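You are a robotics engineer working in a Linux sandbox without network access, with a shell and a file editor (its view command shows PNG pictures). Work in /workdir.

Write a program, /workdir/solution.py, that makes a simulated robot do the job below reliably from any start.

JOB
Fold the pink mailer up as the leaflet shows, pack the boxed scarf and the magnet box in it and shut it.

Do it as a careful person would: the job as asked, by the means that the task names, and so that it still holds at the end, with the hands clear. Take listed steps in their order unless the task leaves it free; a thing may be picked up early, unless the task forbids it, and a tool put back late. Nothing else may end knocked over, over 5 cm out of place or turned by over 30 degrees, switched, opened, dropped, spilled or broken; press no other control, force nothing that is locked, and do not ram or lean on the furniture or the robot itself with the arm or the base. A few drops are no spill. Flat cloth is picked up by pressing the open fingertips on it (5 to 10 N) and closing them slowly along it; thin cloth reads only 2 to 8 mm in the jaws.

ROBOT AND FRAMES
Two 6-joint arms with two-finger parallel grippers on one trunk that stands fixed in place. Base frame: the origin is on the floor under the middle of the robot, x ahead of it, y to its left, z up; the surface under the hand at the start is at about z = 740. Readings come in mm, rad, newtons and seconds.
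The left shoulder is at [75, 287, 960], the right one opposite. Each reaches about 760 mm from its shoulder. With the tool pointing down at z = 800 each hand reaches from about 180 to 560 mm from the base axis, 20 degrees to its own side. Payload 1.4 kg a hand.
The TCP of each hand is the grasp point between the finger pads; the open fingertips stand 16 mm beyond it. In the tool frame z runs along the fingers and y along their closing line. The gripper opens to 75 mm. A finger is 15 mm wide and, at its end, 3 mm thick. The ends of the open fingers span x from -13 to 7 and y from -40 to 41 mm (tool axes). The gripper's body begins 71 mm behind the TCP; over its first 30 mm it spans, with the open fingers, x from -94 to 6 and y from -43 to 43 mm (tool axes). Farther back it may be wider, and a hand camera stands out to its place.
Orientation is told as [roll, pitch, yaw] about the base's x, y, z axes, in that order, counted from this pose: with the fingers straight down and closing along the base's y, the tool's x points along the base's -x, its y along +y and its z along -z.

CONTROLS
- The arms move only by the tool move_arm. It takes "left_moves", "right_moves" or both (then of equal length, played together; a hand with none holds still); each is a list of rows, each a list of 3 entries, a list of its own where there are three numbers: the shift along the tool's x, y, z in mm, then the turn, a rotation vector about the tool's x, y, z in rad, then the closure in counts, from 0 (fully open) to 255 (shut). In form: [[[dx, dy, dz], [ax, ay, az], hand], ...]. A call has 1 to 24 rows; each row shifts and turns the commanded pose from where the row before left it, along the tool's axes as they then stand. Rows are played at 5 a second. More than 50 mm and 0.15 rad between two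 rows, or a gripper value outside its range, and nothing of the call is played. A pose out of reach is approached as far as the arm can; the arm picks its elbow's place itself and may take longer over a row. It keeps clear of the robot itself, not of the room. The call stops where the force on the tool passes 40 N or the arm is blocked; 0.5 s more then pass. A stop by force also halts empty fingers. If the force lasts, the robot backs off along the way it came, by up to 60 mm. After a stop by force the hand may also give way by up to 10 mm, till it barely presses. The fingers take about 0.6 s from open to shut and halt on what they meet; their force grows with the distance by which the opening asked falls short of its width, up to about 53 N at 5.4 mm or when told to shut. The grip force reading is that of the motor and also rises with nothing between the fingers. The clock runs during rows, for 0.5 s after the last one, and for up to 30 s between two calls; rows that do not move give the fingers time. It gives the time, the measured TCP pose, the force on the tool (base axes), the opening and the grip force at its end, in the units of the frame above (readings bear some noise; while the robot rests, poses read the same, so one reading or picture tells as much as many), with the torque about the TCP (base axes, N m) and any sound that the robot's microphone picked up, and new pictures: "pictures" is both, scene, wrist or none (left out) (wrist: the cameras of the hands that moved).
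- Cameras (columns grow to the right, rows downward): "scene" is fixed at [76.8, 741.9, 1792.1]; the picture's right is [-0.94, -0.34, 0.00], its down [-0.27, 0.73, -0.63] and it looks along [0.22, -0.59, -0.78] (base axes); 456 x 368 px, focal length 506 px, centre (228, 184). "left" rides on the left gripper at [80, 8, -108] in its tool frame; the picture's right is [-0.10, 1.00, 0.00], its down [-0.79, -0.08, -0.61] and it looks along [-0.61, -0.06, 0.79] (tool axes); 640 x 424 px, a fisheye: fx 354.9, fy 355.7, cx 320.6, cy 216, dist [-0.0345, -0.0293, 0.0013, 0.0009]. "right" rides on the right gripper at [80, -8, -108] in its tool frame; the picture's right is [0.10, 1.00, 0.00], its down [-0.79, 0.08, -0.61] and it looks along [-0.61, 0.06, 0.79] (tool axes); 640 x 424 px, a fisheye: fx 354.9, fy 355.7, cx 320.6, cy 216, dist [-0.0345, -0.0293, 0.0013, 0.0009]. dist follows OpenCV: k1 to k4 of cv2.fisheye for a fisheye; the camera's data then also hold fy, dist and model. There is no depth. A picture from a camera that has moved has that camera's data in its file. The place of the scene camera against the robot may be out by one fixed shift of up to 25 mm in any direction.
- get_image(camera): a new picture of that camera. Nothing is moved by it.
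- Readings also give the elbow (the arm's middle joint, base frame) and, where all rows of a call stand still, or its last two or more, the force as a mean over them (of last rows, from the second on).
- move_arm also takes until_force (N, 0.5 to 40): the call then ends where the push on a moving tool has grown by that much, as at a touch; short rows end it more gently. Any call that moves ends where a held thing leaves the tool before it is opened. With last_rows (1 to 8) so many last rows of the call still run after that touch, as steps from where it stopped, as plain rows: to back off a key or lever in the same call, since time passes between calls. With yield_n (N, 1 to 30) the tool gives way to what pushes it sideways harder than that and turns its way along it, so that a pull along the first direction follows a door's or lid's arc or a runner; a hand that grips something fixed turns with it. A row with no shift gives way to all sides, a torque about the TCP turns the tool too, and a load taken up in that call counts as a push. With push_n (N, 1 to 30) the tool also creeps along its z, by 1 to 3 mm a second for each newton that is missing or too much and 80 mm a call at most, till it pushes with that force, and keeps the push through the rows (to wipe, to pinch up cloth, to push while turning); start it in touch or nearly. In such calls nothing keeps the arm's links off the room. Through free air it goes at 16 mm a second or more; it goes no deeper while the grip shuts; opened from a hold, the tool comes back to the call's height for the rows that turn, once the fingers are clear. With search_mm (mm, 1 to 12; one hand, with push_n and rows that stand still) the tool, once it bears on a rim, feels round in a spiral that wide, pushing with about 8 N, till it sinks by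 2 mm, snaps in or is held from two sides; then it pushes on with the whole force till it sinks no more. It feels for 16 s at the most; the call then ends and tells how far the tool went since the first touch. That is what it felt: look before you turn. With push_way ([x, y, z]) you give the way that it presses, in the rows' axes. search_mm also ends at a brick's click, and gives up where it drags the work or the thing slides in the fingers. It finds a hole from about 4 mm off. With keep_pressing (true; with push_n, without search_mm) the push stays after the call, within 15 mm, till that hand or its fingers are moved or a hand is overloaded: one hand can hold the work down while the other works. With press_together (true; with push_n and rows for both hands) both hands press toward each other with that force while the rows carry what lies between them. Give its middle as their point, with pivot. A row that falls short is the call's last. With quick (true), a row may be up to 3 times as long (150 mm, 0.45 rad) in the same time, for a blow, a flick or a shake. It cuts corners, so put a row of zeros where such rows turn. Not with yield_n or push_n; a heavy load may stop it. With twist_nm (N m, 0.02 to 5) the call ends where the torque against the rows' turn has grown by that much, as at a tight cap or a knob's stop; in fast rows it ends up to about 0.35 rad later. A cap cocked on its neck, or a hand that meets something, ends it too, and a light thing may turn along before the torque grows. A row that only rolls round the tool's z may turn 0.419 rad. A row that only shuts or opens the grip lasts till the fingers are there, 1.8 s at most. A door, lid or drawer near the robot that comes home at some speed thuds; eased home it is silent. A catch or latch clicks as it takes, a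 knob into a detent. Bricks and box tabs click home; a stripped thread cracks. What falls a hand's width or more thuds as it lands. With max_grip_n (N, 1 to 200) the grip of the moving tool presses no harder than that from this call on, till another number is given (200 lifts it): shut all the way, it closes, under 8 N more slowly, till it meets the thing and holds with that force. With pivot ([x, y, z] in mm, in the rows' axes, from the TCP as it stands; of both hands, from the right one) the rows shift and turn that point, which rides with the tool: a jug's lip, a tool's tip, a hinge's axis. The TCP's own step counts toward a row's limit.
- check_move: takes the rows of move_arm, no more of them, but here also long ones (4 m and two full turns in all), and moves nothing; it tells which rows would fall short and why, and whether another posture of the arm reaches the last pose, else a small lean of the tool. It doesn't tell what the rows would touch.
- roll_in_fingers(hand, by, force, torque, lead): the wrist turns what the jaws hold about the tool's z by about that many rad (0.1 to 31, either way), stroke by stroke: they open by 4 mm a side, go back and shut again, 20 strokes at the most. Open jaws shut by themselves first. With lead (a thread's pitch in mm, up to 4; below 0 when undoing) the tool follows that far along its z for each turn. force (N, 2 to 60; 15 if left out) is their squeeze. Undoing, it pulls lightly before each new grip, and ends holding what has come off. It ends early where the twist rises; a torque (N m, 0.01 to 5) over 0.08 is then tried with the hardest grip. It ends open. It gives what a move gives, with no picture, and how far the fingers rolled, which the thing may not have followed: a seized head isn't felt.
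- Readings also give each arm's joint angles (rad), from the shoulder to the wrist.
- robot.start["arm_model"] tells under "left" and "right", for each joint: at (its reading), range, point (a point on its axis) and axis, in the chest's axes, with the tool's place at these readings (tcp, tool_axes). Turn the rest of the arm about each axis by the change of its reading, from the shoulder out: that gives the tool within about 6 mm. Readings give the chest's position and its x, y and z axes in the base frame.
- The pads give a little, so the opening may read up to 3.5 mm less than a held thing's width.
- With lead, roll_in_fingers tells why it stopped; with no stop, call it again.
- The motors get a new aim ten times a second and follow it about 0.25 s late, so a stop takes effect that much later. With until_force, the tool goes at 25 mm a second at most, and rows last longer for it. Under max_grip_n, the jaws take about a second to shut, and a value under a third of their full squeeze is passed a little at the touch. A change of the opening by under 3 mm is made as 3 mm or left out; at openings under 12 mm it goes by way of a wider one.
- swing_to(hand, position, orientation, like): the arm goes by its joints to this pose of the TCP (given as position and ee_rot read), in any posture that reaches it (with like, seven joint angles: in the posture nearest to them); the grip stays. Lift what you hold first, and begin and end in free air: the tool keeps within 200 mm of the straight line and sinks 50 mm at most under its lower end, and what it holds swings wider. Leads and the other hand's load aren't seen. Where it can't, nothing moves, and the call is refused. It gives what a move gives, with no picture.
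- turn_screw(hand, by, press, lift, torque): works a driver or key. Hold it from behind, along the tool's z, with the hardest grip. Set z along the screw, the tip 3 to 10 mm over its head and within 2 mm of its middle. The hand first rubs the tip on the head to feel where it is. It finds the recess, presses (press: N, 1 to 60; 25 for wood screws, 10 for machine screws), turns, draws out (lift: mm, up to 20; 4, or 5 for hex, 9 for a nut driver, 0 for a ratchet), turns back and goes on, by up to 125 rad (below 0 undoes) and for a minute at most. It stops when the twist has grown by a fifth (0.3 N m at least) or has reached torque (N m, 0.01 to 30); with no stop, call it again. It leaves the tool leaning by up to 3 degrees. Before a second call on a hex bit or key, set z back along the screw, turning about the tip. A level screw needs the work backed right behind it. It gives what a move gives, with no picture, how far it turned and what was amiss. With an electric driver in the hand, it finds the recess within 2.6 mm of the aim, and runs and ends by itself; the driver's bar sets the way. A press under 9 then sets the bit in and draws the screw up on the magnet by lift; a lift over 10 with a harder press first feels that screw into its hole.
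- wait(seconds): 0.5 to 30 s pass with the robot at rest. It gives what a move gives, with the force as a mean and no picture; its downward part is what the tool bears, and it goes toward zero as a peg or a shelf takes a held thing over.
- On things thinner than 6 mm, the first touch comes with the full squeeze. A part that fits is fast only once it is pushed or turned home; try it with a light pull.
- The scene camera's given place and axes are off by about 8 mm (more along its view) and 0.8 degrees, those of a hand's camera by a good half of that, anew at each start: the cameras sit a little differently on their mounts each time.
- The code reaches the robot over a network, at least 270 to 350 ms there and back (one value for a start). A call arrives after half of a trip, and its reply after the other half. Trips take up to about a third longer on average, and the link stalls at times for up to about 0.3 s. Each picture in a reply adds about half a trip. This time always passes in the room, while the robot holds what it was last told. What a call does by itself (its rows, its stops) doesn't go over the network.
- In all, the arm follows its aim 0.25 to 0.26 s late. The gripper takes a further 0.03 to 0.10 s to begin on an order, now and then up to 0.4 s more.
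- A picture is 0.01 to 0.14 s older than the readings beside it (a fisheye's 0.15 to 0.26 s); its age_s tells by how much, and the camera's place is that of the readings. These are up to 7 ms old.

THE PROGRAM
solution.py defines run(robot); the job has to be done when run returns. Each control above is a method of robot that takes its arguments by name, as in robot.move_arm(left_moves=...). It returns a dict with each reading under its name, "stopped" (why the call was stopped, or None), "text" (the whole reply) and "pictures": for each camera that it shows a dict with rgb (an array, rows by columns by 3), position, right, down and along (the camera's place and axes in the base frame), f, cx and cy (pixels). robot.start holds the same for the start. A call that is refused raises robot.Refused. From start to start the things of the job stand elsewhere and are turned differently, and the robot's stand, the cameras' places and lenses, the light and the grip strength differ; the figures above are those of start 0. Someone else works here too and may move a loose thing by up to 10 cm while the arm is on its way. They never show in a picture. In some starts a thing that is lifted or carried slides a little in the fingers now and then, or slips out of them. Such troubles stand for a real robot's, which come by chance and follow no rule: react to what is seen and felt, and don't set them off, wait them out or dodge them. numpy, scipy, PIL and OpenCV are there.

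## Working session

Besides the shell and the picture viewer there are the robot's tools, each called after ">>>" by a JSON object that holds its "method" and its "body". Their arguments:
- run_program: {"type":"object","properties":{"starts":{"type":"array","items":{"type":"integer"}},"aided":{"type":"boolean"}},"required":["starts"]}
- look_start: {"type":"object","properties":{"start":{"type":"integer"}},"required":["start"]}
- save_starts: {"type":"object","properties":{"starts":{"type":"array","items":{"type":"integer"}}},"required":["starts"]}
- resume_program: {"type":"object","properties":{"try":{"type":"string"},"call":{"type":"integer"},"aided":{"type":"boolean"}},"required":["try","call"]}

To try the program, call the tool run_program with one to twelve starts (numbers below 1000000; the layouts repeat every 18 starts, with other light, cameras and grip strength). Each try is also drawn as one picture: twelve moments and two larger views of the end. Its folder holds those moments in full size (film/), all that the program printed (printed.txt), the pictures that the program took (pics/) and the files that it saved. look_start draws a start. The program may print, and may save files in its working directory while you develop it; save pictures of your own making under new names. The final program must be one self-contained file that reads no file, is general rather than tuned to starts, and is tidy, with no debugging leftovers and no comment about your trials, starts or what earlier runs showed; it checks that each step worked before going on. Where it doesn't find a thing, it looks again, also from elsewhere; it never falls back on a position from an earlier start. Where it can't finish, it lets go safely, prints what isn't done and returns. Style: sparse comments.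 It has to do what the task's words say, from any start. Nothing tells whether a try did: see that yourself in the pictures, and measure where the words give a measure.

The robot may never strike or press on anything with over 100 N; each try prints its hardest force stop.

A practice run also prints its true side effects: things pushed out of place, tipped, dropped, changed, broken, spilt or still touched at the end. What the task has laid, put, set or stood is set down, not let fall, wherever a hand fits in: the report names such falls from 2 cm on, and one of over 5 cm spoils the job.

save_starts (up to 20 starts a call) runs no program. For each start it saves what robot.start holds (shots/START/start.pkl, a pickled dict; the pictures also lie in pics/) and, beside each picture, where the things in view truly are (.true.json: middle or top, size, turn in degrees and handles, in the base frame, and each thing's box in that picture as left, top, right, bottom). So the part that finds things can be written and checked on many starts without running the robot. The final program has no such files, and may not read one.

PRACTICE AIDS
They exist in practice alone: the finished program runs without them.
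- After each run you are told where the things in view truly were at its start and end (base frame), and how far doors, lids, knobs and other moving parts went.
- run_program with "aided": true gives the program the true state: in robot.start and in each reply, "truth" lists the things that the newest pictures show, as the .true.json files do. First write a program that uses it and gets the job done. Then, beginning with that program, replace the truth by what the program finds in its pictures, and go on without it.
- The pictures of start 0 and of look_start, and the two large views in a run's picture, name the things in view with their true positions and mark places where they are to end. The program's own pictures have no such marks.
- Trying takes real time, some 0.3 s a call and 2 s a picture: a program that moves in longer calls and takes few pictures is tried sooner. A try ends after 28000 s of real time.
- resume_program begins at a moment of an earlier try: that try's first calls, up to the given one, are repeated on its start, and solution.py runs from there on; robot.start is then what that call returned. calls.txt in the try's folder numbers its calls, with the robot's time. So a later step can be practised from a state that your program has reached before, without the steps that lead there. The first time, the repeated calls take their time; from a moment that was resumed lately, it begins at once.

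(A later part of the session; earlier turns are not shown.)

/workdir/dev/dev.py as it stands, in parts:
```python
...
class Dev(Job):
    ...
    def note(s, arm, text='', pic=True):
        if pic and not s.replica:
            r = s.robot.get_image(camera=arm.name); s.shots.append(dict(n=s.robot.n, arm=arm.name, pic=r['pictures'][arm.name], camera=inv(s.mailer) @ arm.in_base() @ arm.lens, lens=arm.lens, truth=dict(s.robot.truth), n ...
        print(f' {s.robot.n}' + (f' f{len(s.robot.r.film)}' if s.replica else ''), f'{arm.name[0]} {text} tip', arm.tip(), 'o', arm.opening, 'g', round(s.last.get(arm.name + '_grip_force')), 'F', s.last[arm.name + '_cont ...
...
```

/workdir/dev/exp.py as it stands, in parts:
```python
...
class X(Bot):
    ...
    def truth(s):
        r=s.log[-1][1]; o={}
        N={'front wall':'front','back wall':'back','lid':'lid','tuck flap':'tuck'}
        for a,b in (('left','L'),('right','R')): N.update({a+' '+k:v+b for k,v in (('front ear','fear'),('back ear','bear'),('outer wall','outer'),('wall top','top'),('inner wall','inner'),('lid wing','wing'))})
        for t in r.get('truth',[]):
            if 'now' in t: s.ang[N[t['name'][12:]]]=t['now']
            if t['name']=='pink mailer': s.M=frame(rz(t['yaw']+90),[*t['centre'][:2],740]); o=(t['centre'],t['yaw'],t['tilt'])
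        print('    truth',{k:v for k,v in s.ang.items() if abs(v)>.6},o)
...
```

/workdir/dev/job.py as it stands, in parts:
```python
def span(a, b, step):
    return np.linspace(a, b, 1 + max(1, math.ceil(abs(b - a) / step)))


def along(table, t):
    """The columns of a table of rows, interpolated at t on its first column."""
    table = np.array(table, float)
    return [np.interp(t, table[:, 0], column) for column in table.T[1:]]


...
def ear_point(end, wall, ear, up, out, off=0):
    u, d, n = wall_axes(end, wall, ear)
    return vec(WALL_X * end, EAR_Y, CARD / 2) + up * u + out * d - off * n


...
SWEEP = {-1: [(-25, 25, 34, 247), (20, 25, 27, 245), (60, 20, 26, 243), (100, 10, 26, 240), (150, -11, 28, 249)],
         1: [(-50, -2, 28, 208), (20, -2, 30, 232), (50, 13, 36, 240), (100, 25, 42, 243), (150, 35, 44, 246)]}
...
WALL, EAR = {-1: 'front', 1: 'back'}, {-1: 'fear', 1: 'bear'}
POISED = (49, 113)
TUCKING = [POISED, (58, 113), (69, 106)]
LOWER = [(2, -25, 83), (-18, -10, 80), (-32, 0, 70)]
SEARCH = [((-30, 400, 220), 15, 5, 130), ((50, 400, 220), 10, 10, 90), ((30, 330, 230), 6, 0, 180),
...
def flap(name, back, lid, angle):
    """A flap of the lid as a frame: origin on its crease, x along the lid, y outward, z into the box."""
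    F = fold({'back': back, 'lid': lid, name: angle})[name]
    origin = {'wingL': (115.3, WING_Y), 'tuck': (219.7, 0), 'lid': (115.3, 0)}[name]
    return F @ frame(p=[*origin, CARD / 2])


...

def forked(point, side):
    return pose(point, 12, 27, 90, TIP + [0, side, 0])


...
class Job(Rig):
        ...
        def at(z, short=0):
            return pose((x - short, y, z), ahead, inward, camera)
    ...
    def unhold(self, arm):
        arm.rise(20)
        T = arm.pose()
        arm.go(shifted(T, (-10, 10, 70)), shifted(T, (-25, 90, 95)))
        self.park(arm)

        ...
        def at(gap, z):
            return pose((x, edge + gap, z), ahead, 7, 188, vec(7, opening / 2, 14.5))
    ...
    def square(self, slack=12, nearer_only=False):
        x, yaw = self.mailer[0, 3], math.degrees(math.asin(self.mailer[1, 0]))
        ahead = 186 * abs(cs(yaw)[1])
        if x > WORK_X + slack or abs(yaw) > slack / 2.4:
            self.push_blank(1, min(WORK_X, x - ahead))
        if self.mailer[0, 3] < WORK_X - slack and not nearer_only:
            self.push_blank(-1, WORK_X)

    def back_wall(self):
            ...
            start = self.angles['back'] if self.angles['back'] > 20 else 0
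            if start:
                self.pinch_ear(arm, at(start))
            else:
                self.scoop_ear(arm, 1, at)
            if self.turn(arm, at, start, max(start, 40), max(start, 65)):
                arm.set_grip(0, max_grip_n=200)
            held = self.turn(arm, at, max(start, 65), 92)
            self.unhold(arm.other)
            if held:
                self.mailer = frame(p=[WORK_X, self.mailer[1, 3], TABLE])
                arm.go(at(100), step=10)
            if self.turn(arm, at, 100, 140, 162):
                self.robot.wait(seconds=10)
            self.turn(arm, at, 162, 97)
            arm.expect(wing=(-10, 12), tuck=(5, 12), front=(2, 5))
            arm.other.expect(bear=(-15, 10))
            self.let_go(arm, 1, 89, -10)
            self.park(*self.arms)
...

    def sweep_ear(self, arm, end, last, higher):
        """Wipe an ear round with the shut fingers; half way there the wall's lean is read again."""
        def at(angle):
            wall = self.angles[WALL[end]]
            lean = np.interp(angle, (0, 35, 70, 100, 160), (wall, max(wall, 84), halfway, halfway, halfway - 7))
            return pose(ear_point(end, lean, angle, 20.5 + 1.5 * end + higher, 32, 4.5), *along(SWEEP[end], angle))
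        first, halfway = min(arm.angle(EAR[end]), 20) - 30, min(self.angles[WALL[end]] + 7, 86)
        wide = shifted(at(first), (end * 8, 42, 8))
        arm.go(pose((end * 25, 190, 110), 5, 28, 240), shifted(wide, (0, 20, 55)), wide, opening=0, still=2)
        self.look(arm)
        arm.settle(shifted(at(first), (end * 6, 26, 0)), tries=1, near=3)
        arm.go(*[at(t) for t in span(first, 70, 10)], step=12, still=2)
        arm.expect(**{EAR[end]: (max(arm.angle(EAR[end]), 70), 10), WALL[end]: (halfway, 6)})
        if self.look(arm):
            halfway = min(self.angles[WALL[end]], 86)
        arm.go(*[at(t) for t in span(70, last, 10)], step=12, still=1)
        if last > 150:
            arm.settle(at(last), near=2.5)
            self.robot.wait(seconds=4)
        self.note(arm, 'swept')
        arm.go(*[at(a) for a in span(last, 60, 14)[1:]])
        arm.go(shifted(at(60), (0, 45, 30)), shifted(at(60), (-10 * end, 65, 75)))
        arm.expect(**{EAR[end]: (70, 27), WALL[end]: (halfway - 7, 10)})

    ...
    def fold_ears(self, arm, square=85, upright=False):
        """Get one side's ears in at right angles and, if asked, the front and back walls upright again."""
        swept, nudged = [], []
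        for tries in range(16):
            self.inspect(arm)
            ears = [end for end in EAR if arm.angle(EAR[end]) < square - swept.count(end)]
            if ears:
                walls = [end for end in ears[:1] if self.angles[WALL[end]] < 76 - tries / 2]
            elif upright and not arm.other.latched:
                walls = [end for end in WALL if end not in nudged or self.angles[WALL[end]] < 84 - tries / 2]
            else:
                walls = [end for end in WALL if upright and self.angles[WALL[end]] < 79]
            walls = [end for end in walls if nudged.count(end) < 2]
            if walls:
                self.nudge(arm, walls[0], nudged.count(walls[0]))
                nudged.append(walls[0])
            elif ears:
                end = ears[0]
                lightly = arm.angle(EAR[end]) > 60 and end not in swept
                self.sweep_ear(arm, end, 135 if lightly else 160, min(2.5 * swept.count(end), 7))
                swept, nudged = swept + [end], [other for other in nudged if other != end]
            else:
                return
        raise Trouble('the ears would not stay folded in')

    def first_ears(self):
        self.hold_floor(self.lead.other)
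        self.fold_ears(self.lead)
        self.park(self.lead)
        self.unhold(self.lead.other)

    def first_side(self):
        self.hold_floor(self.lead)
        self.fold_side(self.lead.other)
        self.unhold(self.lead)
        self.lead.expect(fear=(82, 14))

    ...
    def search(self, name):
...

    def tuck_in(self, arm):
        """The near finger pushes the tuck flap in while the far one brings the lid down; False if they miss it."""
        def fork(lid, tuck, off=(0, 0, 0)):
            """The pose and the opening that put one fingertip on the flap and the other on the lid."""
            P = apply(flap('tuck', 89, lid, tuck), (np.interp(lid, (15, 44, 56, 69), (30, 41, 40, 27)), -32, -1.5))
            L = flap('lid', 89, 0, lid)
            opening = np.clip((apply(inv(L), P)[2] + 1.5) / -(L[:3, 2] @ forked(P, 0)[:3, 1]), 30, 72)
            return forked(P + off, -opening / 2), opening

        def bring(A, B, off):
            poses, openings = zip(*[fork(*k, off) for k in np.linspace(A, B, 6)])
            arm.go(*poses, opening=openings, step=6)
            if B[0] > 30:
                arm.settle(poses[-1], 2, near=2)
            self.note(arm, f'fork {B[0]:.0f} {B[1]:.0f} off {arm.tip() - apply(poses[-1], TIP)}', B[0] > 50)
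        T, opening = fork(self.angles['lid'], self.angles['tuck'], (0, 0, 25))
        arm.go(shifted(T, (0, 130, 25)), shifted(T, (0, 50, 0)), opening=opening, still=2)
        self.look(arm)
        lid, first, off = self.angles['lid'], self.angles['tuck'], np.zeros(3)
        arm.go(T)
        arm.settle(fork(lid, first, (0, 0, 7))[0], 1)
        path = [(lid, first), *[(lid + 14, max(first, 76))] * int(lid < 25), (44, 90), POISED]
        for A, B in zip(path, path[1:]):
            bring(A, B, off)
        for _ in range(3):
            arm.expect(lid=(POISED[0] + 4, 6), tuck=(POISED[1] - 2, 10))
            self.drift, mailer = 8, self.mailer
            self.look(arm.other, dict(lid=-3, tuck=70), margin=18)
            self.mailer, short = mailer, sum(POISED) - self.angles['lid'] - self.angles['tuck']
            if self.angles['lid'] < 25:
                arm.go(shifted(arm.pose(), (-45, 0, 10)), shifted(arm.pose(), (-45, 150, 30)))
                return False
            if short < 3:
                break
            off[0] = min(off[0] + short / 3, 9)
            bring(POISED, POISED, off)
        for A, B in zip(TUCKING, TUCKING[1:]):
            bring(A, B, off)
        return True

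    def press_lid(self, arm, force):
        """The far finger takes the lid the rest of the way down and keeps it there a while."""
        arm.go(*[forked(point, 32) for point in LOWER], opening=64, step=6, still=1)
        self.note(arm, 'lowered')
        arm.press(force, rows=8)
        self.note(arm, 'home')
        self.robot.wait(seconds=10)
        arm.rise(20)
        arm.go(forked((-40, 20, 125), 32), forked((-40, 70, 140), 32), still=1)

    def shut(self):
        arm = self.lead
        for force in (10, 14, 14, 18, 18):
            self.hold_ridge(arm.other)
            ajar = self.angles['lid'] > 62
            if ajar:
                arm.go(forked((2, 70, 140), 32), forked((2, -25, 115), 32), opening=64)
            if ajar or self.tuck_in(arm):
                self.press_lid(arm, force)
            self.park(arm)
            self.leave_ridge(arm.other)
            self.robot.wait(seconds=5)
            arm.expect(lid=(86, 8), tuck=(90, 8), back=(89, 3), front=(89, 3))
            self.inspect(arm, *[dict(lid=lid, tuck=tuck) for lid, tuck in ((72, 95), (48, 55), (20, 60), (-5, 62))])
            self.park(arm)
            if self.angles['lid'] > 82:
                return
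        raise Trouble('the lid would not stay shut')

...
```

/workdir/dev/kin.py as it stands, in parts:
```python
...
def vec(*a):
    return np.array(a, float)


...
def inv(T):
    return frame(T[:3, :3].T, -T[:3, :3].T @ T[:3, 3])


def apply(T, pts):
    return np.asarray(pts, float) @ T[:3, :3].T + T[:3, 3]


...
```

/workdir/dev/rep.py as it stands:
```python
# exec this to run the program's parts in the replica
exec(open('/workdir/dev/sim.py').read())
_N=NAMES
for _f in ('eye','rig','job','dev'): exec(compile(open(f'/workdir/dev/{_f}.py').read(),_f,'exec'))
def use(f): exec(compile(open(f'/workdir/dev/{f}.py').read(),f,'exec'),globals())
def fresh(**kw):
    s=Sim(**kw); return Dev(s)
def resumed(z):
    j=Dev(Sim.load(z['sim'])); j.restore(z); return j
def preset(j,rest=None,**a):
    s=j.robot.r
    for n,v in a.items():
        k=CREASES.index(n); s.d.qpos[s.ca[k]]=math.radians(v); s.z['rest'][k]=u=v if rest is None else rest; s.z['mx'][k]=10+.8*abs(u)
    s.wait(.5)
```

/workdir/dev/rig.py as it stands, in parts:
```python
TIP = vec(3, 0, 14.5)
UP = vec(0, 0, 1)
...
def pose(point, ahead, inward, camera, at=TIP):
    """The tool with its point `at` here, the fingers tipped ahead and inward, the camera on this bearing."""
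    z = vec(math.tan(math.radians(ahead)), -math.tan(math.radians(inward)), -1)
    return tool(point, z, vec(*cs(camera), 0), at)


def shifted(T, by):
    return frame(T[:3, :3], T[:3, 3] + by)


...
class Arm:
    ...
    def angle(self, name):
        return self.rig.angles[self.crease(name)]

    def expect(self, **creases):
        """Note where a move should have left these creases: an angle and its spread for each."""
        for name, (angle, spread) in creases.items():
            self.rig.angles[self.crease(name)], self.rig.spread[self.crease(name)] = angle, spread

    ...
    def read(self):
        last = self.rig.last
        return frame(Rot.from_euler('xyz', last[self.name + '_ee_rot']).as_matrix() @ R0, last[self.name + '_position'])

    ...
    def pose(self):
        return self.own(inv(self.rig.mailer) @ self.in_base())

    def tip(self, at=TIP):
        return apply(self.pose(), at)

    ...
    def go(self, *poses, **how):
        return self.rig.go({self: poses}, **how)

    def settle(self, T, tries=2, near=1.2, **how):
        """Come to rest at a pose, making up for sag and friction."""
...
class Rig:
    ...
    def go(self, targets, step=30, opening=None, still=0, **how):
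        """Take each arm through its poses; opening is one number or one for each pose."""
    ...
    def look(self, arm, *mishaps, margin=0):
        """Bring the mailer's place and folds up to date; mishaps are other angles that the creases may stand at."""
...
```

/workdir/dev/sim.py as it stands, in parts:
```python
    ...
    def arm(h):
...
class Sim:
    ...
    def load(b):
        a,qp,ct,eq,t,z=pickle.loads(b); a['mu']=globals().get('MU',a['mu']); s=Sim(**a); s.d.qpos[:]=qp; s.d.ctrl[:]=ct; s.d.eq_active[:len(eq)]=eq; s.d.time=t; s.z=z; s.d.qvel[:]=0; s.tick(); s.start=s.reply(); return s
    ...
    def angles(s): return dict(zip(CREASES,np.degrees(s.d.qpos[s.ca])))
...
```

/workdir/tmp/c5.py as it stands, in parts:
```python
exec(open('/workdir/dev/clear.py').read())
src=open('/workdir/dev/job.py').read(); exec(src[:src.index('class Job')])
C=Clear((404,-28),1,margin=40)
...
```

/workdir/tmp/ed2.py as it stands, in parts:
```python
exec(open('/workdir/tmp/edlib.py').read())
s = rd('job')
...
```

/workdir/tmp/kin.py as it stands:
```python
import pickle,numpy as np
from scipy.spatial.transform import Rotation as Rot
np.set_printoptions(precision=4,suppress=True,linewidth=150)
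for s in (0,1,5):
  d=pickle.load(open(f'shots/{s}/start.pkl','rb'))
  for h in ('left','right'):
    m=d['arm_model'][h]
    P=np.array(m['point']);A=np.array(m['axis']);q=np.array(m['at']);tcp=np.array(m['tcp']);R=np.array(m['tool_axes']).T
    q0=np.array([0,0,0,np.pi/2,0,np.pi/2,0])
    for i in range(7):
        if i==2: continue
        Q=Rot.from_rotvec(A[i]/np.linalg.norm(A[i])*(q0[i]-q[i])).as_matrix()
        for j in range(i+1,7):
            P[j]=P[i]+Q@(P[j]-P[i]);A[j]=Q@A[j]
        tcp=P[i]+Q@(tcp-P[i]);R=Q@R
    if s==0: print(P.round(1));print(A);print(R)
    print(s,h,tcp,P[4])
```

```bash
cd /workdir; cat tmp/edlib.py; python - <<'E'
exec(open('/workdir/tmp/edlib.py').read())
s=open('/workdir/dev/job.py').read()
def rep(a,b):
    global s
    assert s.count(a)==1,(s.count(a),a)
    s=s.replace(a,b)
rep('''    def sweep_ear(self, arm, end, last, higher):
        """Wipe an ear round with the shut fingers; half way there the wall's lean is read again."""''',
'''    def sweep_ear(self, arm, end, last, again):
        """Wipe an ear round with the shut fingers, rising so that it does not dig in, and check half way there."""''')
rep('''            return pose(ear_point(end, lean, angle, 20.5 + 1.5 * end + higher, 32, 4.5), *along(SWEEP[end], angle))
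''','''            up = np.interp(angle, (10, 70), ups) + 1.5 * end
            return pose(ear_point(end, lean, angle, up, out, 4.5), *along(SWEEP[end], angle))
        if arm.angle(EAR[end]) > 40:
            ups, out = [min(20.5 + 2.5 * again, 27.5)] * 2, 32
        else:
            ups, out = (14 if again else 17, 20.5), 32 - 5 * (again % 2)
''')
rep('''        if self.look(arm):
            halfway = min(self.angles[WALL[end]], 86)
        arm.go(*[at(t) for t in span(70, last, 10)], step=12, still=1)
''','''        if self.look(arm, {EAR[end]: 25}):
            halfway = min(self.angles[WALL[end]], 86)
        caught = arm.angle(EAR[end]) > 42
        last = last if caught else 70
        arm.go(*[at(t) for t in span(70, last, 10)], step=12, still=1)
''')
rep('''        arm.expect(**{EAR[end]: (70, 27), WALL[end]: (halfway - 7, 10)})''','''        arm.expect(**{EAR[end]: (70 if caught else 20, 27), WALL[end]: (halfway - 7, 10)})''')
rep('''            elif ears:
                end = ears[0]
                lightly = arm.angle(EAR[end]) > 60 and end not in swept
                self.sweep_ear(arm, end, 135 if lightly else 160, min(2.5 * swept.count(end), 7))
                swept, nudged = swept + [end], [other for other in nudged if other != end]
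            else:
                return
''','''            elif not ears:
                return
            elif swept.count(ears[0]) > 2 and arm.angle(EAR[ears[0]]) < 40:
                break
            else:
                end = ears[0]
                lightly = arm.angle(EAR[end]) > 60 and end not in swept
                self.sweep_ear(arm, end, 135 if lightly else 160, swept.count(end))
                swept, nudged = swept + [end], [other for other in nudged if other != end]
''')
rep('''                self.unhold(arm.other)
                return self.square(slack=14)
''','''                return self.unhold(arm.other)
''')
rep('''    def first_ears(self):
''','''    def first_ears(self):
        self.square(slack=14)
''')
rep('''    def first_side(self):
''','''    def first_side(self):
        if all(arm.angle('outer') + arm.angle('top') + arm.angle('inner') < 6 for arm in self.arms):
            self.square(slack=24)
''')
rep('''POISED = (49, 113)
TUCKING = [POISED, (58, 113), (69, 106)]
''','''# angles of the lid and its tuck flap
AIMING, TUCKING = [(36, 92), (36, 117), (48, 116)], [(58, 115), (69, 106)]
''')
a=s.index('    def tuck_in(self, arm):'); b=s.index('    def press_lid')
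s=s[:a]+'''    def tuck_in(self, arm):
        """The near finger folds the tuck flap in above the front wall while the far one brings the lid down."""
        def fork(lid, tuck, off):
            """The pose and the opening that put one fingertip on the flap and the other on the lid."""
            P = apply(flap('tuck', 89, lid, tuck), (np.interp(lid, (15, 36, 56, 69), (33, 41, 40, 27)), -32, -1.5))
            L = flap('lid', 89, 0, lid)
            opening = np.clip((apply(inv(L), P)[2] + 1.5) / -(L[:3, 2] @ forked(P, 0)[:3, 1]), 30, 72)
            return forked(P + off, -opening / 2), opening

        def bring(*path):
            for A, B in zip(path, path[1:]):
                poses, openings = zip(*[fork(*k, off) for k in np.linspace(A, B, 6)])
                arm.go(*poses, opening=openings, step=6)
                if B[0] > 30:
                    arm.settle(poses[-1], 2, near=2)
                self.note(arm, f'fork {B[0]:.0f} {B[1]:.0f} off {arm.tip() - apply(poses[-1], TIP)}', B[0] > 50)
        T, opening = fork(self.angles['lid'], self.angles['tuck'], 25 * UP)
        arm.go(shifted(T, (0, 130, 25)), shifted(T, (0, 50, 0)), opening=opening, still=2)
        self.look(arm)
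        lid, first, off = self.angles['lid'], self.angles['tuck'], np.zeros(3)
        arm.go(T)
        arm.settle(fork(lid, first, 7 * UP)[0], 1)
        bring((lid, first), *[(lid + 14, max(first, 76))] * int(lid < 18), AIMING[0])
        for _ in range(3):
            bring(*AIMING)
            arm.expect(lid=(53, 7), tuck=(114, 10))
            self.drift, mailer = 8, self.mailer
            self.look(arm.other, *lid_at((43, 126), (30, 128), (46, 100), (64, 90), (-3, 70)), margin=5)
            self.mailer, lid, tuck = mailer, self.angles['lid'], self.angles['tuck']
            if lid < 15:
                break
            if tuck > 106:
                bring(AIMING[-1], *TUCKING)
                return True
            bring(AIMING[-1], AIMING[0])
            off = np.minimum(off + vec((116 - tuck) / 2, 0, max(lid - 54, 0) / 2), (15, 0, 10))
        arm.go(shifted(arm.pose(), (-35, 0, 25)), shifted(arm.pose(), (-35, 150, 45)))
        return False

'''+s[b:]
rep('''def forked(point, side):''','''def lid_at(*pairs):
    return [dict(lid=lid, tuck=tuck) for lid, tuck in pairs]


def forked(point, side):''')
rep('''*[dict(lid=lid, tuck=tuck) for lid, tuck in ((72, 95), (48, 55), (20, 60), (-5, 62))])''','''*lid_at((72, 95), (52, 50), (20, 65), (-5, 62)))''')
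open('/workdir/dev/job.py','w').write(s)
E
cat > tmp/fk3.py <<'E'
import sys,io,contextlib,os,re
os.environ['OMP_NUM_THREADS']=os.environ['OPENBLAS_NUM_THREADS']='1'
exec(open('/workdir/dev/rep.py').read()); use('x9')
exec(os.environ.get('P',''))
j=resumed(pickle.load(open(f'/workdir/tmp/st_{sys.argv[1]}_fold_flaps.pkl','rb')))
_f=forked
def trial(t):
    global forked
    dx,dz=t; buf=io.StringIO(); x0=j.robot.sim['M'][0,3]; orig=j.tuck_in; n=[0]
    def tuck_in(arm):
        global forked
        n[0]+=1; k=1 if n[0]==1 or not os.environ.get('ONCE') else 0
        forked=lambda p,s:_f(vec(*p)+k*vec(dx,0,dz),s)
        try: return orig(arm)
        finally: forked=_f
    j.tuck_in=tuck_in
    with contextlib.redirect_stdout(buf):
        try: j.shut()
        except Trouble as e: print('!',e)
    log=[]
    for l in buf.getvalue().split('\n'):
        k=re.search(r'fork (-?\d+)|home|ridge|!.*|tuck held|lifted',l); L=re.search(r'lid(-?\d+)',l); T=re.search(r'tuck(-?\d+)',l)
        if k: log.append(k[0][:40] if k[0][0]=='!' else (k[1] or k[0][0].upper())+':'+(L[1] if L else '0')+'/'+(T[1] if T else '0'))
    return f'{dx},{dz}: '+' '.join(log)[:420]+f" END {j.robot.truth['lid']:.0f}/{j.robot.truth['tuck']:.0f} slid {j.robot.sim['M'][0,3]-x0:.0f}"
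import multiprocessing as mp
with mp.get_context('fork').Pool(2,maxtasksperchild=1) as P:
    for r in P.imap(trial,eval(sys.argv[2]),1): print(r,flush=True)
E
time timeout 400 python tmp/fk3.py a "[(0,0),(0,-10),(-10,0),(10,0),(-8,8),(-8,-8),(0,-15),(-14,-3)]"
```

```text
import re
def sub(s, old, new):
    assert s.count(old) == 1, (s.count(old), old)
    return s.replace(old, new)
def method(s, name, new):
    m = re.search(r'    def ' + name + r'\(.*?(?=\n    def |\n\n\n|\Z)', s, re.S)
    assert m, name
    return s[:m.start()] + new.strip('\n') + '\n' + s[m.end():] if new else s[:m.start()] + s[m.end() + 1:]
def rd(f): return open(f'/workdir/dev/{f}.py').read()
def wr(f, s): open(f'/workdir/dev/{f}.py', 'w').write(s)
0,0: R:-10/52 4:3/71 36:42/84 36:41/118 48:43/122 58:61/112 69:69/110 H:93/86 END 92/86 slid 1
0,-10: R:-10/52 4:9/78 36:54/80 36:43/128 48:50/126 58:68/112 69:81/97 H:93/85 END 87/91 slid 5
-10,0: R:-10/52 4:7/71 36:43/75 36:43/103 48:53/103 36:43/79 36:42/112 48:51/112 58:57/114 69:70/102 H:93/85 END 93/85 slid 1
10,0: R:-10/52 4:0/71 36:40/98 36:27/130 48:29/129 58:39/129 69:62/129 H:93/86 END 84/94 slid -0
-8,8: R:-10/52 4:2/67 36:36/78 36:39/101 48:49/103 36:39/74 36:37/108 48:46/110 58:51/112 69:62/105 H:86/56 R:48/60 36:47/60 36:49/89 48:58/92 36:49/66 36:56/81 48:67/82 36:49/66 36:51/66 48:62/68 36:48/66 R:48/65 36:47/65 36:50/89 48:59/92 36:48/66 36:57/82 48:68/82 36:48/66 36:51/66 48:63/68 36:48/66 R:48/65 36:47/65 36:50/86 48:59/89 36:48/66 36:57/78 48:68/78 36:48/66 36:49/66 48:61/68 36:48/66 R:48/65 36:47/65 36:50/8 END 48/65 slid 48
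-8,-8: R:-10/52 4:10/78 36:50/75 36:51/112 48:53/118 58:71/102 69:79/98 H:93/85 END 93/85 slid 1
0,-15: R:-10/52 4:12/85 36:60/76 36:68/91 48:77/80 36:61/56 36:61/52 48:74/51 36:59/51 36:63/51 48:74/51 36:59/51 R:42/51 36:52/96 36:51/129 48:54/129 58:71/123 69:74/123 H:92/87 END 88/91 slid 5
-14,-3: R:-10/52 4:-5/64 36:14/122 36:0/94 48:2/74 R:3/74 17:8/86 36:13/122 36:-2/95 48:0/75 R:3/74 17:9/87 36:13/122 36:0/95 48:2/75 R:3/74 17:10/88 36:14/122 36:0/95 48:2/75 R:4/74 18:10/88 36:13/122 36:0/95 48:2/74 ! the lid would not stay shut END 3/74 slid 5
real	3m0.250s
user	5m32.157s
sys	0m0.274s
```

```bash
cd /workdir; wc -l dev/*.py; cat mk.sh; cat dev/x9.py; cat dev/dev.py
```

```text
    63 dev/base1.py
    33 dev/cam.py
    54 dev/clear.py
   146 dev/dev.py
    15 dev/ev.py
    47 dev/exp.py
   381 dev/eye.py
     6 dev/film.py
    27 dev/fork.py
    13 dev/hdr.py
     4 dev/ids.py
   940 dev/job.py
    93 dev/kin.py
    55 dev/model.py
     8 dev/off.py
    11 dev/pics.py
    14 dev/rep.py
   299 dev/rig.py
    13 dev/sheet.py
   208 dev/sim.py
    85 dev/track0.py
     9 dev/try.py
    29 dev/var.py
    25 dev/x1.py
     5 dev/x10.py
    15 dev/x11.py
    64 dev/x2.py
    80 dev/x3.py
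    89 dev/x4.py
    65 dev/x5.py
    70 dev/x6.py
    28 dev/x7.py
    47 dev/x8.py
     9 dev/x9.py
  3050 total
cd /workdir/dev; cat kin.py cam.py model.py eye.py rig.py job.py dev.py $1.py > ../solution.py

def body(j, until=None):
    steps = j.steps(); names = [f.__name__ for f in steps.values()]
    for name, f in list(steps.items())[names.index(j.done) + 1 if j.done else 0:]:
        if not j.attempt(name, f): print('=== GAVE UP', name); break
        if j.replica and f.__name__ == 'front_wall': preset(j, 83, front=88); preset(j, 83, back=74); preset(j, lid=0)
        j.mark(f.__name__)
        if f.__name__ == until: break
def run(robot): harness(robot, body)


# ---- development only: truth, logs, resume, replica
import pickle, sys, glob, traceback, os
np.set_printoptions(precision=1, suppress=True, linewidth=170)
TN = {'front wall': 'front', 'back wall': 'back', 'lid': 'lid', 'tuck flap': 'tuck'}
for _a, _b in (('left', 'L'), ('right', 'R')):
    TN.update({_a + ' ' + k: v + _b for k, v in (('front ear', 'fear'), ('back ear', 'bear'), ('outer wall', 'outer'), ('wall top', 'top'), ('inner wall', 'inner'), ('lid wing', 'wing'))})
IDS = {(385, 270): 0, (508, 365): 1, (441, 331): 2, (455, 356): 3, (388, 288): 4, (502, 302): 5, (438, 378): 6, (431, 229): 7, (367, 272): 8, (460, 415): 9, (496, 217): 10, (449, 257): 11, (518, 343): 12, (505, 341): 13, (527, 293): 14, (498, 335): 15, (524, 275): 16, (457, 341): 17}
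def start_id(robot):
    for t in robot.start.get('truth', []):
        if t['name'] == 'boxed scarf': return IDS.get((int(t['centre'][0]), int(t['centre'][1])))
def brief(a): return ' '.join(f'{k}{v:.0f}' for k, v in a.items() if abs(v) > 1.5)
def overlay(view, camera, angles, k=2):
    im = cv2.resize(view.rgb[..., ::-1], None, fx=k, fy=k, interpolation=cv2.INTER_CUBIC); S = Sight(view)
    i, local, _, _, pink = S.outline(camera, angles); at = S.place(camera, angles, i, local)[2]
    for p, c in zip((at + .5) * k - .5, pink): cv2.circle(im, (int(p[0] * 16), int(p[1] * 16)), 20, (255, 0, 0) if c else (0, 120, 255), -1, cv2.LINE_AA, 4)
    return im
class Tap:
    def __init__(s, robot): s.r = robot; s.start = robot.start; s.n = 0; s.Refused = robot.Refused; s.truth = {}; s.things = {}; s.eat(robot.start)
    def eat(s, r):
        if 'sim' in r: s.truth = dict(r['sim']['ang']); s.sim = r['sim']
        for t in r.get('truth', []):
            if 'now' in t: s.truth[TN[t['name'][12:]]] = t['now']
            else: s.things[t['name']] = t
    def __getattr__(s, name):
        f = getattr(s.r, name)
        if not callable(f): return f
        def call(**kw):
            r = f(**kw); s.n += 1; s.eat(r)
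            for l in r['text'].split('\n'):
                if l and not l.startswith(('clock', 'left_', 'right_', 'chest', 'left joints', 'right joints', 'stops so far')) and name != 'get_image': print('   !', s.n, l[:200])
            return r
        return call
class Dev(Job):
    AIDED = True
    def __init__(s, robot):
        s.replica = 'sim' in robot.start
        super().__init__(Tap(robot)); s.shots = []; s.states = []; s.id = start_id(robot); s.done = None; s.rng = np.random.default_rng(1)
        if not s.replica and robot.start['clock'] > 0:
            for f in sorted(glob.glob('/workdir/runs/*/states.pkl'))[::-1]:
                hit = [z for z in pickle.load(open(f, 'rb')) if abs(z['clock'] - robot.start['clock']) < .11 and np.allclose(z['pos'], robot.start['left_position'] + robot.start['right_position'], atol=.6)]
                if hit: s.restore(hit[-1]); print('resumed', f, s.done); break
            else: raise SystemExit('no state')
    def state(s, name):
        return dict(done=name, lead=s.arms.index(s.lead), n=s.robot.n, id=s.id, truth=dict(s.robot.truth), things=s.robot.things, clock=s.last['clock'], pos=s.last['left_position'] + s.last['right_position'],
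                    rig=pickle.dumps({k: v for k, v in s.__dict__.items() if k in s.KEEP}), arms=pickle.dumps([{k: v for k, v in a.__dict__.items() if k != 'rig'} for a in s.arms]))
    KEEP = ('bias', 'drift', 'mailer', 'angles', 'heard', 'spread', 'first')
    def restore(s, z):
        s.__dict__.update(pickle.loads(z['rig'])); s.done, s.robot.n, s.id = z['done'], z['n'], z['id']; s.robot.truth = {**z['truth'], **s.robot.truth}; s.robot.things = {**z['things'], **s.robot.things}
        for a, d in zip(s.arms, pickle.loads(z['arms'])): a.__dict__.update(d)
        s.lead = s.arms[z['lead'] if 'lead' in z else s.first]
        s.done = dict(s_survey='survey', s_back='back_wall', s_front='front_wall', s_ears1='first_ears', s_seat='second_side', s_pack='pack_magnets', s_tuck='fold_flaps').get(s.done, s.done)
    def mark(s, name):
        s.last = s.robot.wait(seconds=.5); z = s.state(name); print(f'=== {name} call {s.robot.n} t {s.last["clock"]:.0f}', brief(s.robot.truth or s.angles))
        if s.replica:
            z['sim'] = s.robot.r.dump(); print('   hits', ' '.join(f'{k}={v[0]:.0f}@{v[1]}' for k, v in s.robot.r.hits.items())); s.robot.r.hits.clear(); z['frame'] = len(s.robot.r.film or []); print('   frame', z['frame'])
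        s.states.append(z)
    def save(s):
        if not s.replica: pickle.dump(s.states, open('states.pkl', 'wb')); pickle.dump(s.shots, open('shots.pkl', 'wb'))
    def true_mailer(s):
        if s.replica: M = s.robot.sim['M']; return frame(rz(math.degrees(math.atan2(M[1, 0], M[0, 0]))), [*M[:2, 3], 740])
        if 'pink mailer' not in s.robot.things: return s.mailer
        t = s.robot.things['pink mailer']; return frame(rz(t['yaw'] + 90), [*t['centre'][:2], 740])
    def where(s):
        if s.replica: M = s.robot.sim['M']; return f'M {M[:2,3].round()} {math.degrees(math.atan2(M[1,0],M[0,0])):.0f} tilt {math.degrees(math.acos(min(1,M[2,2]))):.0f}'
        t = s.robot.things.get('pink mailer'); return f"M {t['centre'][:2]} {t['yaw']+90:.0f} tilt {t['tilt']}" if t else ''
    def note(s, arm, text='', pic=True):
        if pic and not s.replica:
            r = s.robot.get_image(camera=arm.name); s.shots.append(dict(n=s.robot.n, arm=arm.name, pic=r['pictures'][arm.name], camera=inv(s.mailer) @ arm.in_base() @ arm.lens, lens=arm.lens, truth=dict(s.robot.truth), note=text, things=dict(s.robot.things)))
        print(f' {s.robot.n}' + (f' f{len(s.robot.r.film)}' if s.replica else ''), f'{arm.name[0]} {text} tip', arm.tip(), 'o', arm.opening, 'g', round(s.last.get(arm.name + '_grip_force')), 'F', s.last[arm.name + '_contact_force'], brief(s.robot.truth), s.where())
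    def gap(s, arm, g):
        a, d = np.degrees(np.linalg.norm(rv(g[:3, :3]))), np.linalg.norm(g[:3, 3])
        if a > 2.58 or d > 10: print(f' {s.robot.n} {arm.name[0]} gap {a:.1f} {d:.1f} RESYNC')
    def true_item(s, name):
        if s.replica: M = s.robot.sim['items'][name]; return frame(rz(math.degrees(math.atan2(M[1, 0], M[0, 0]))), M[:3, 3]), math.degrees(math.acos(min(1, M[2, 2])))
        t = s.robot.things.get(name, dict(yaw=0, centre=(0, 0, 0), tilt=0)); return frame(rz(t['yaw']), t['centre']), t['tilt']
    def find(s, arm, name, around, reach, hidden_ends=0):
        if s.replica:
            s.last = s.robot.wait(seconds=.5); sim = s.robot.sim; V = arm.in_base() @ inv(sim['hand'][arm.name]) @ sim['items'][name]
            U = frame(rz(math.degrees(math.atan2(V[1, 0], V[0, 0]))), V[:3, 3] + UP * ITEMS[name][2] / 2)
            if np.linalg.norm(U[:2, 3] - around[:2]) > reach: U = None
        else:
            U = super().find(arm, name, around, reach, hidden_ends); camera = arm.in_base() @ arm.lens
            s.shots.append(dict(n=s.robot.n, arm=arm.name, pic=s.pic, base=camera, lens=arm.lens, opening=arm.opening, item=name, around=around, reach=reach, U=U, q=0, things=dict(s.robot.things), truth=dict(s.robot.truth), camera=inv(s.mailer) @ camera))
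        T, tilt = s.true_item(name); yaw = lambda U: round(math.degrees(math.atan2(U[1, 0], U[0, 0])) % 180)
        print(f' {s.robot.n} {arm.name[0]} find {name}', *(('NONE',) if U is None else (apply(inv(s.mailer), U[:3, 3]), yaw(inv(s.mailer) @ U))), 'true', apply(inv(s.true_mailer()), T[:3, 3]), yaw(inv(s.true_mailer()) @ T), 'tilt', round(tilt))
        return U

    def withdraw(s):
        print('=== WITHDRAW', s.robot.n, brief(s.robot.truth), s.where()); super().withdraw()
    def attempt(s, name, step):
        def logged():
            try: step()
            except Exception as e: print('=== RAISED', repr(e), [f.name for f in traceback.extract_tb(e.__traceback__)][1:]); raise
        return super().attempt(name, logged)

    def locate(s):
        if s.replica: s.mailer = s.true_mailer()
        else: super().locate()
        print('locate', s.mailer[:2, 3], round(math.degrees(math.asin(s.mailer[1, 0]))), s.where())

    def calibrate(s):
        if s.replica:
            s.go({a: [pose((-30, 110, 110), 10, 15, 180)] for a in s.arms}, still=1)
            for a in s.arms: s.look(a)
        else: super().calibrate()

    def mind_load(s, arm, name):
        if s.replica:
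            global slippage, gripper_mask
            if 'SLIP' in globals(): SLIP(s, arm, name)
            s.last = s.robot.wait(seconds=.5); sim = s.robot.sim; h = ITEMS[name][2]; top = inv(pose((0, 0, 4 - h), 0, 12, 90))
            V = inv(top) @ inv(sim['hand'][arm.name]) @ sim['items'][name]; p = apply(V, UP * h / 2); n = V[:3, 2]
            move = frame(rx(math.degrees(math.atan2(-n[1], n[2]))), p * [0, 1, 1])
            slippage = lambda *a: move; gripper_mask = lambda *a: 0
        return super().mind_load(arm, name)
    def picture(s, arm):
        if s.replica: return None
        r = s.robot.get_image(camera=arm.name); s.pic = r['pictures'][arm.name]
        s.fresh = {TN[t['name'][12:]]: t['now'] for t in r.get('truth', []) if 'now' in t}
        return View(s.pic)
    def look(s, arm, *mishaps, **kw):
        before = arm.tip(); text = ''
        if s.replica:
            s.last = s.robot.wait(seconds=.5); sim = s.robot.sim; s.angles.update(sim['ang']); found = True
            U = inv(s.true_mailer()) @ sim['hand'][arm.name] @ frame(rm(s.rng.normal(size=3) * .003), s.rng.normal(size=3) * .5); s.fuse(arm, U)
        else:
            z = dict(arm=arm.name, camera=inv(s.mailer) @ arm.in_base() @ arm.lens, lens=arm.lens, prior=dict(s.angles), spread=dict(s.spread), drift=s.drift, mishaps=mishaps, opening=arm.opening, by=[f.name for f in traceback.extract_stack()[-4:-1]], mailer=s.mailer, base=arm.in_base() @ arm.lens)
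            found = super().look(arm, *mishaps, **kw); r = s.fit
            z.update(n=s.robot.n, pic=s.pic, truth=dict(s.robot.truth), fresh=s.fresh, things=dict(s.robot.things), fit=r, found=found); s.shots.append(z)
            text = f"{r['hits'].sum():.0f}/{r['shown'].sum():.0f}" + ('' if found else ' NOTFOUND')
            bad = {k: v for k, v in s.fresh.items() if abs(v - s.angles[k]) > 5}
            if bad: text += ' WRONG ' + ' '.join(f'{k}{s.angles[k]:.0f}/{v:.0f}' for k, v in bad.items())
            if s.AIDED and s.fresh and s.done in s.LATE and (not found or any(abs(v - s.angles[k]) > 12 for k, v in bad.items())):
                s.angles.update(s.fresh); text += ' FALLBACK'
        print(f' {s.robot.n} {arm.name[0]} look', text, 'tip', arm.tip(), 'moved', arm.tip() - before, brief(s.robot.truth or s.angles), s.where(), '' if s.replica else f'est {s.mailer[:2, 3].round()} {math.degrees(math.asin(s.mailer[1, 0])):.0f}')
        return found
    LATE = ()
def harness(robot, body, cls=Dev):
    keep = sys.stdout; sys.stdout = open('out.txt', 'w', buffering=1); job = None
    try: job = cls(robot); body(job)
    except BaseException: traceback.print_exc(file=sys.stdout, limit=-4); print(traceback.format_exc()[-300:], file=keep)
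    finally:
        if job: job.save()
        sys.stdout.close(); sys.stdout = keep
```

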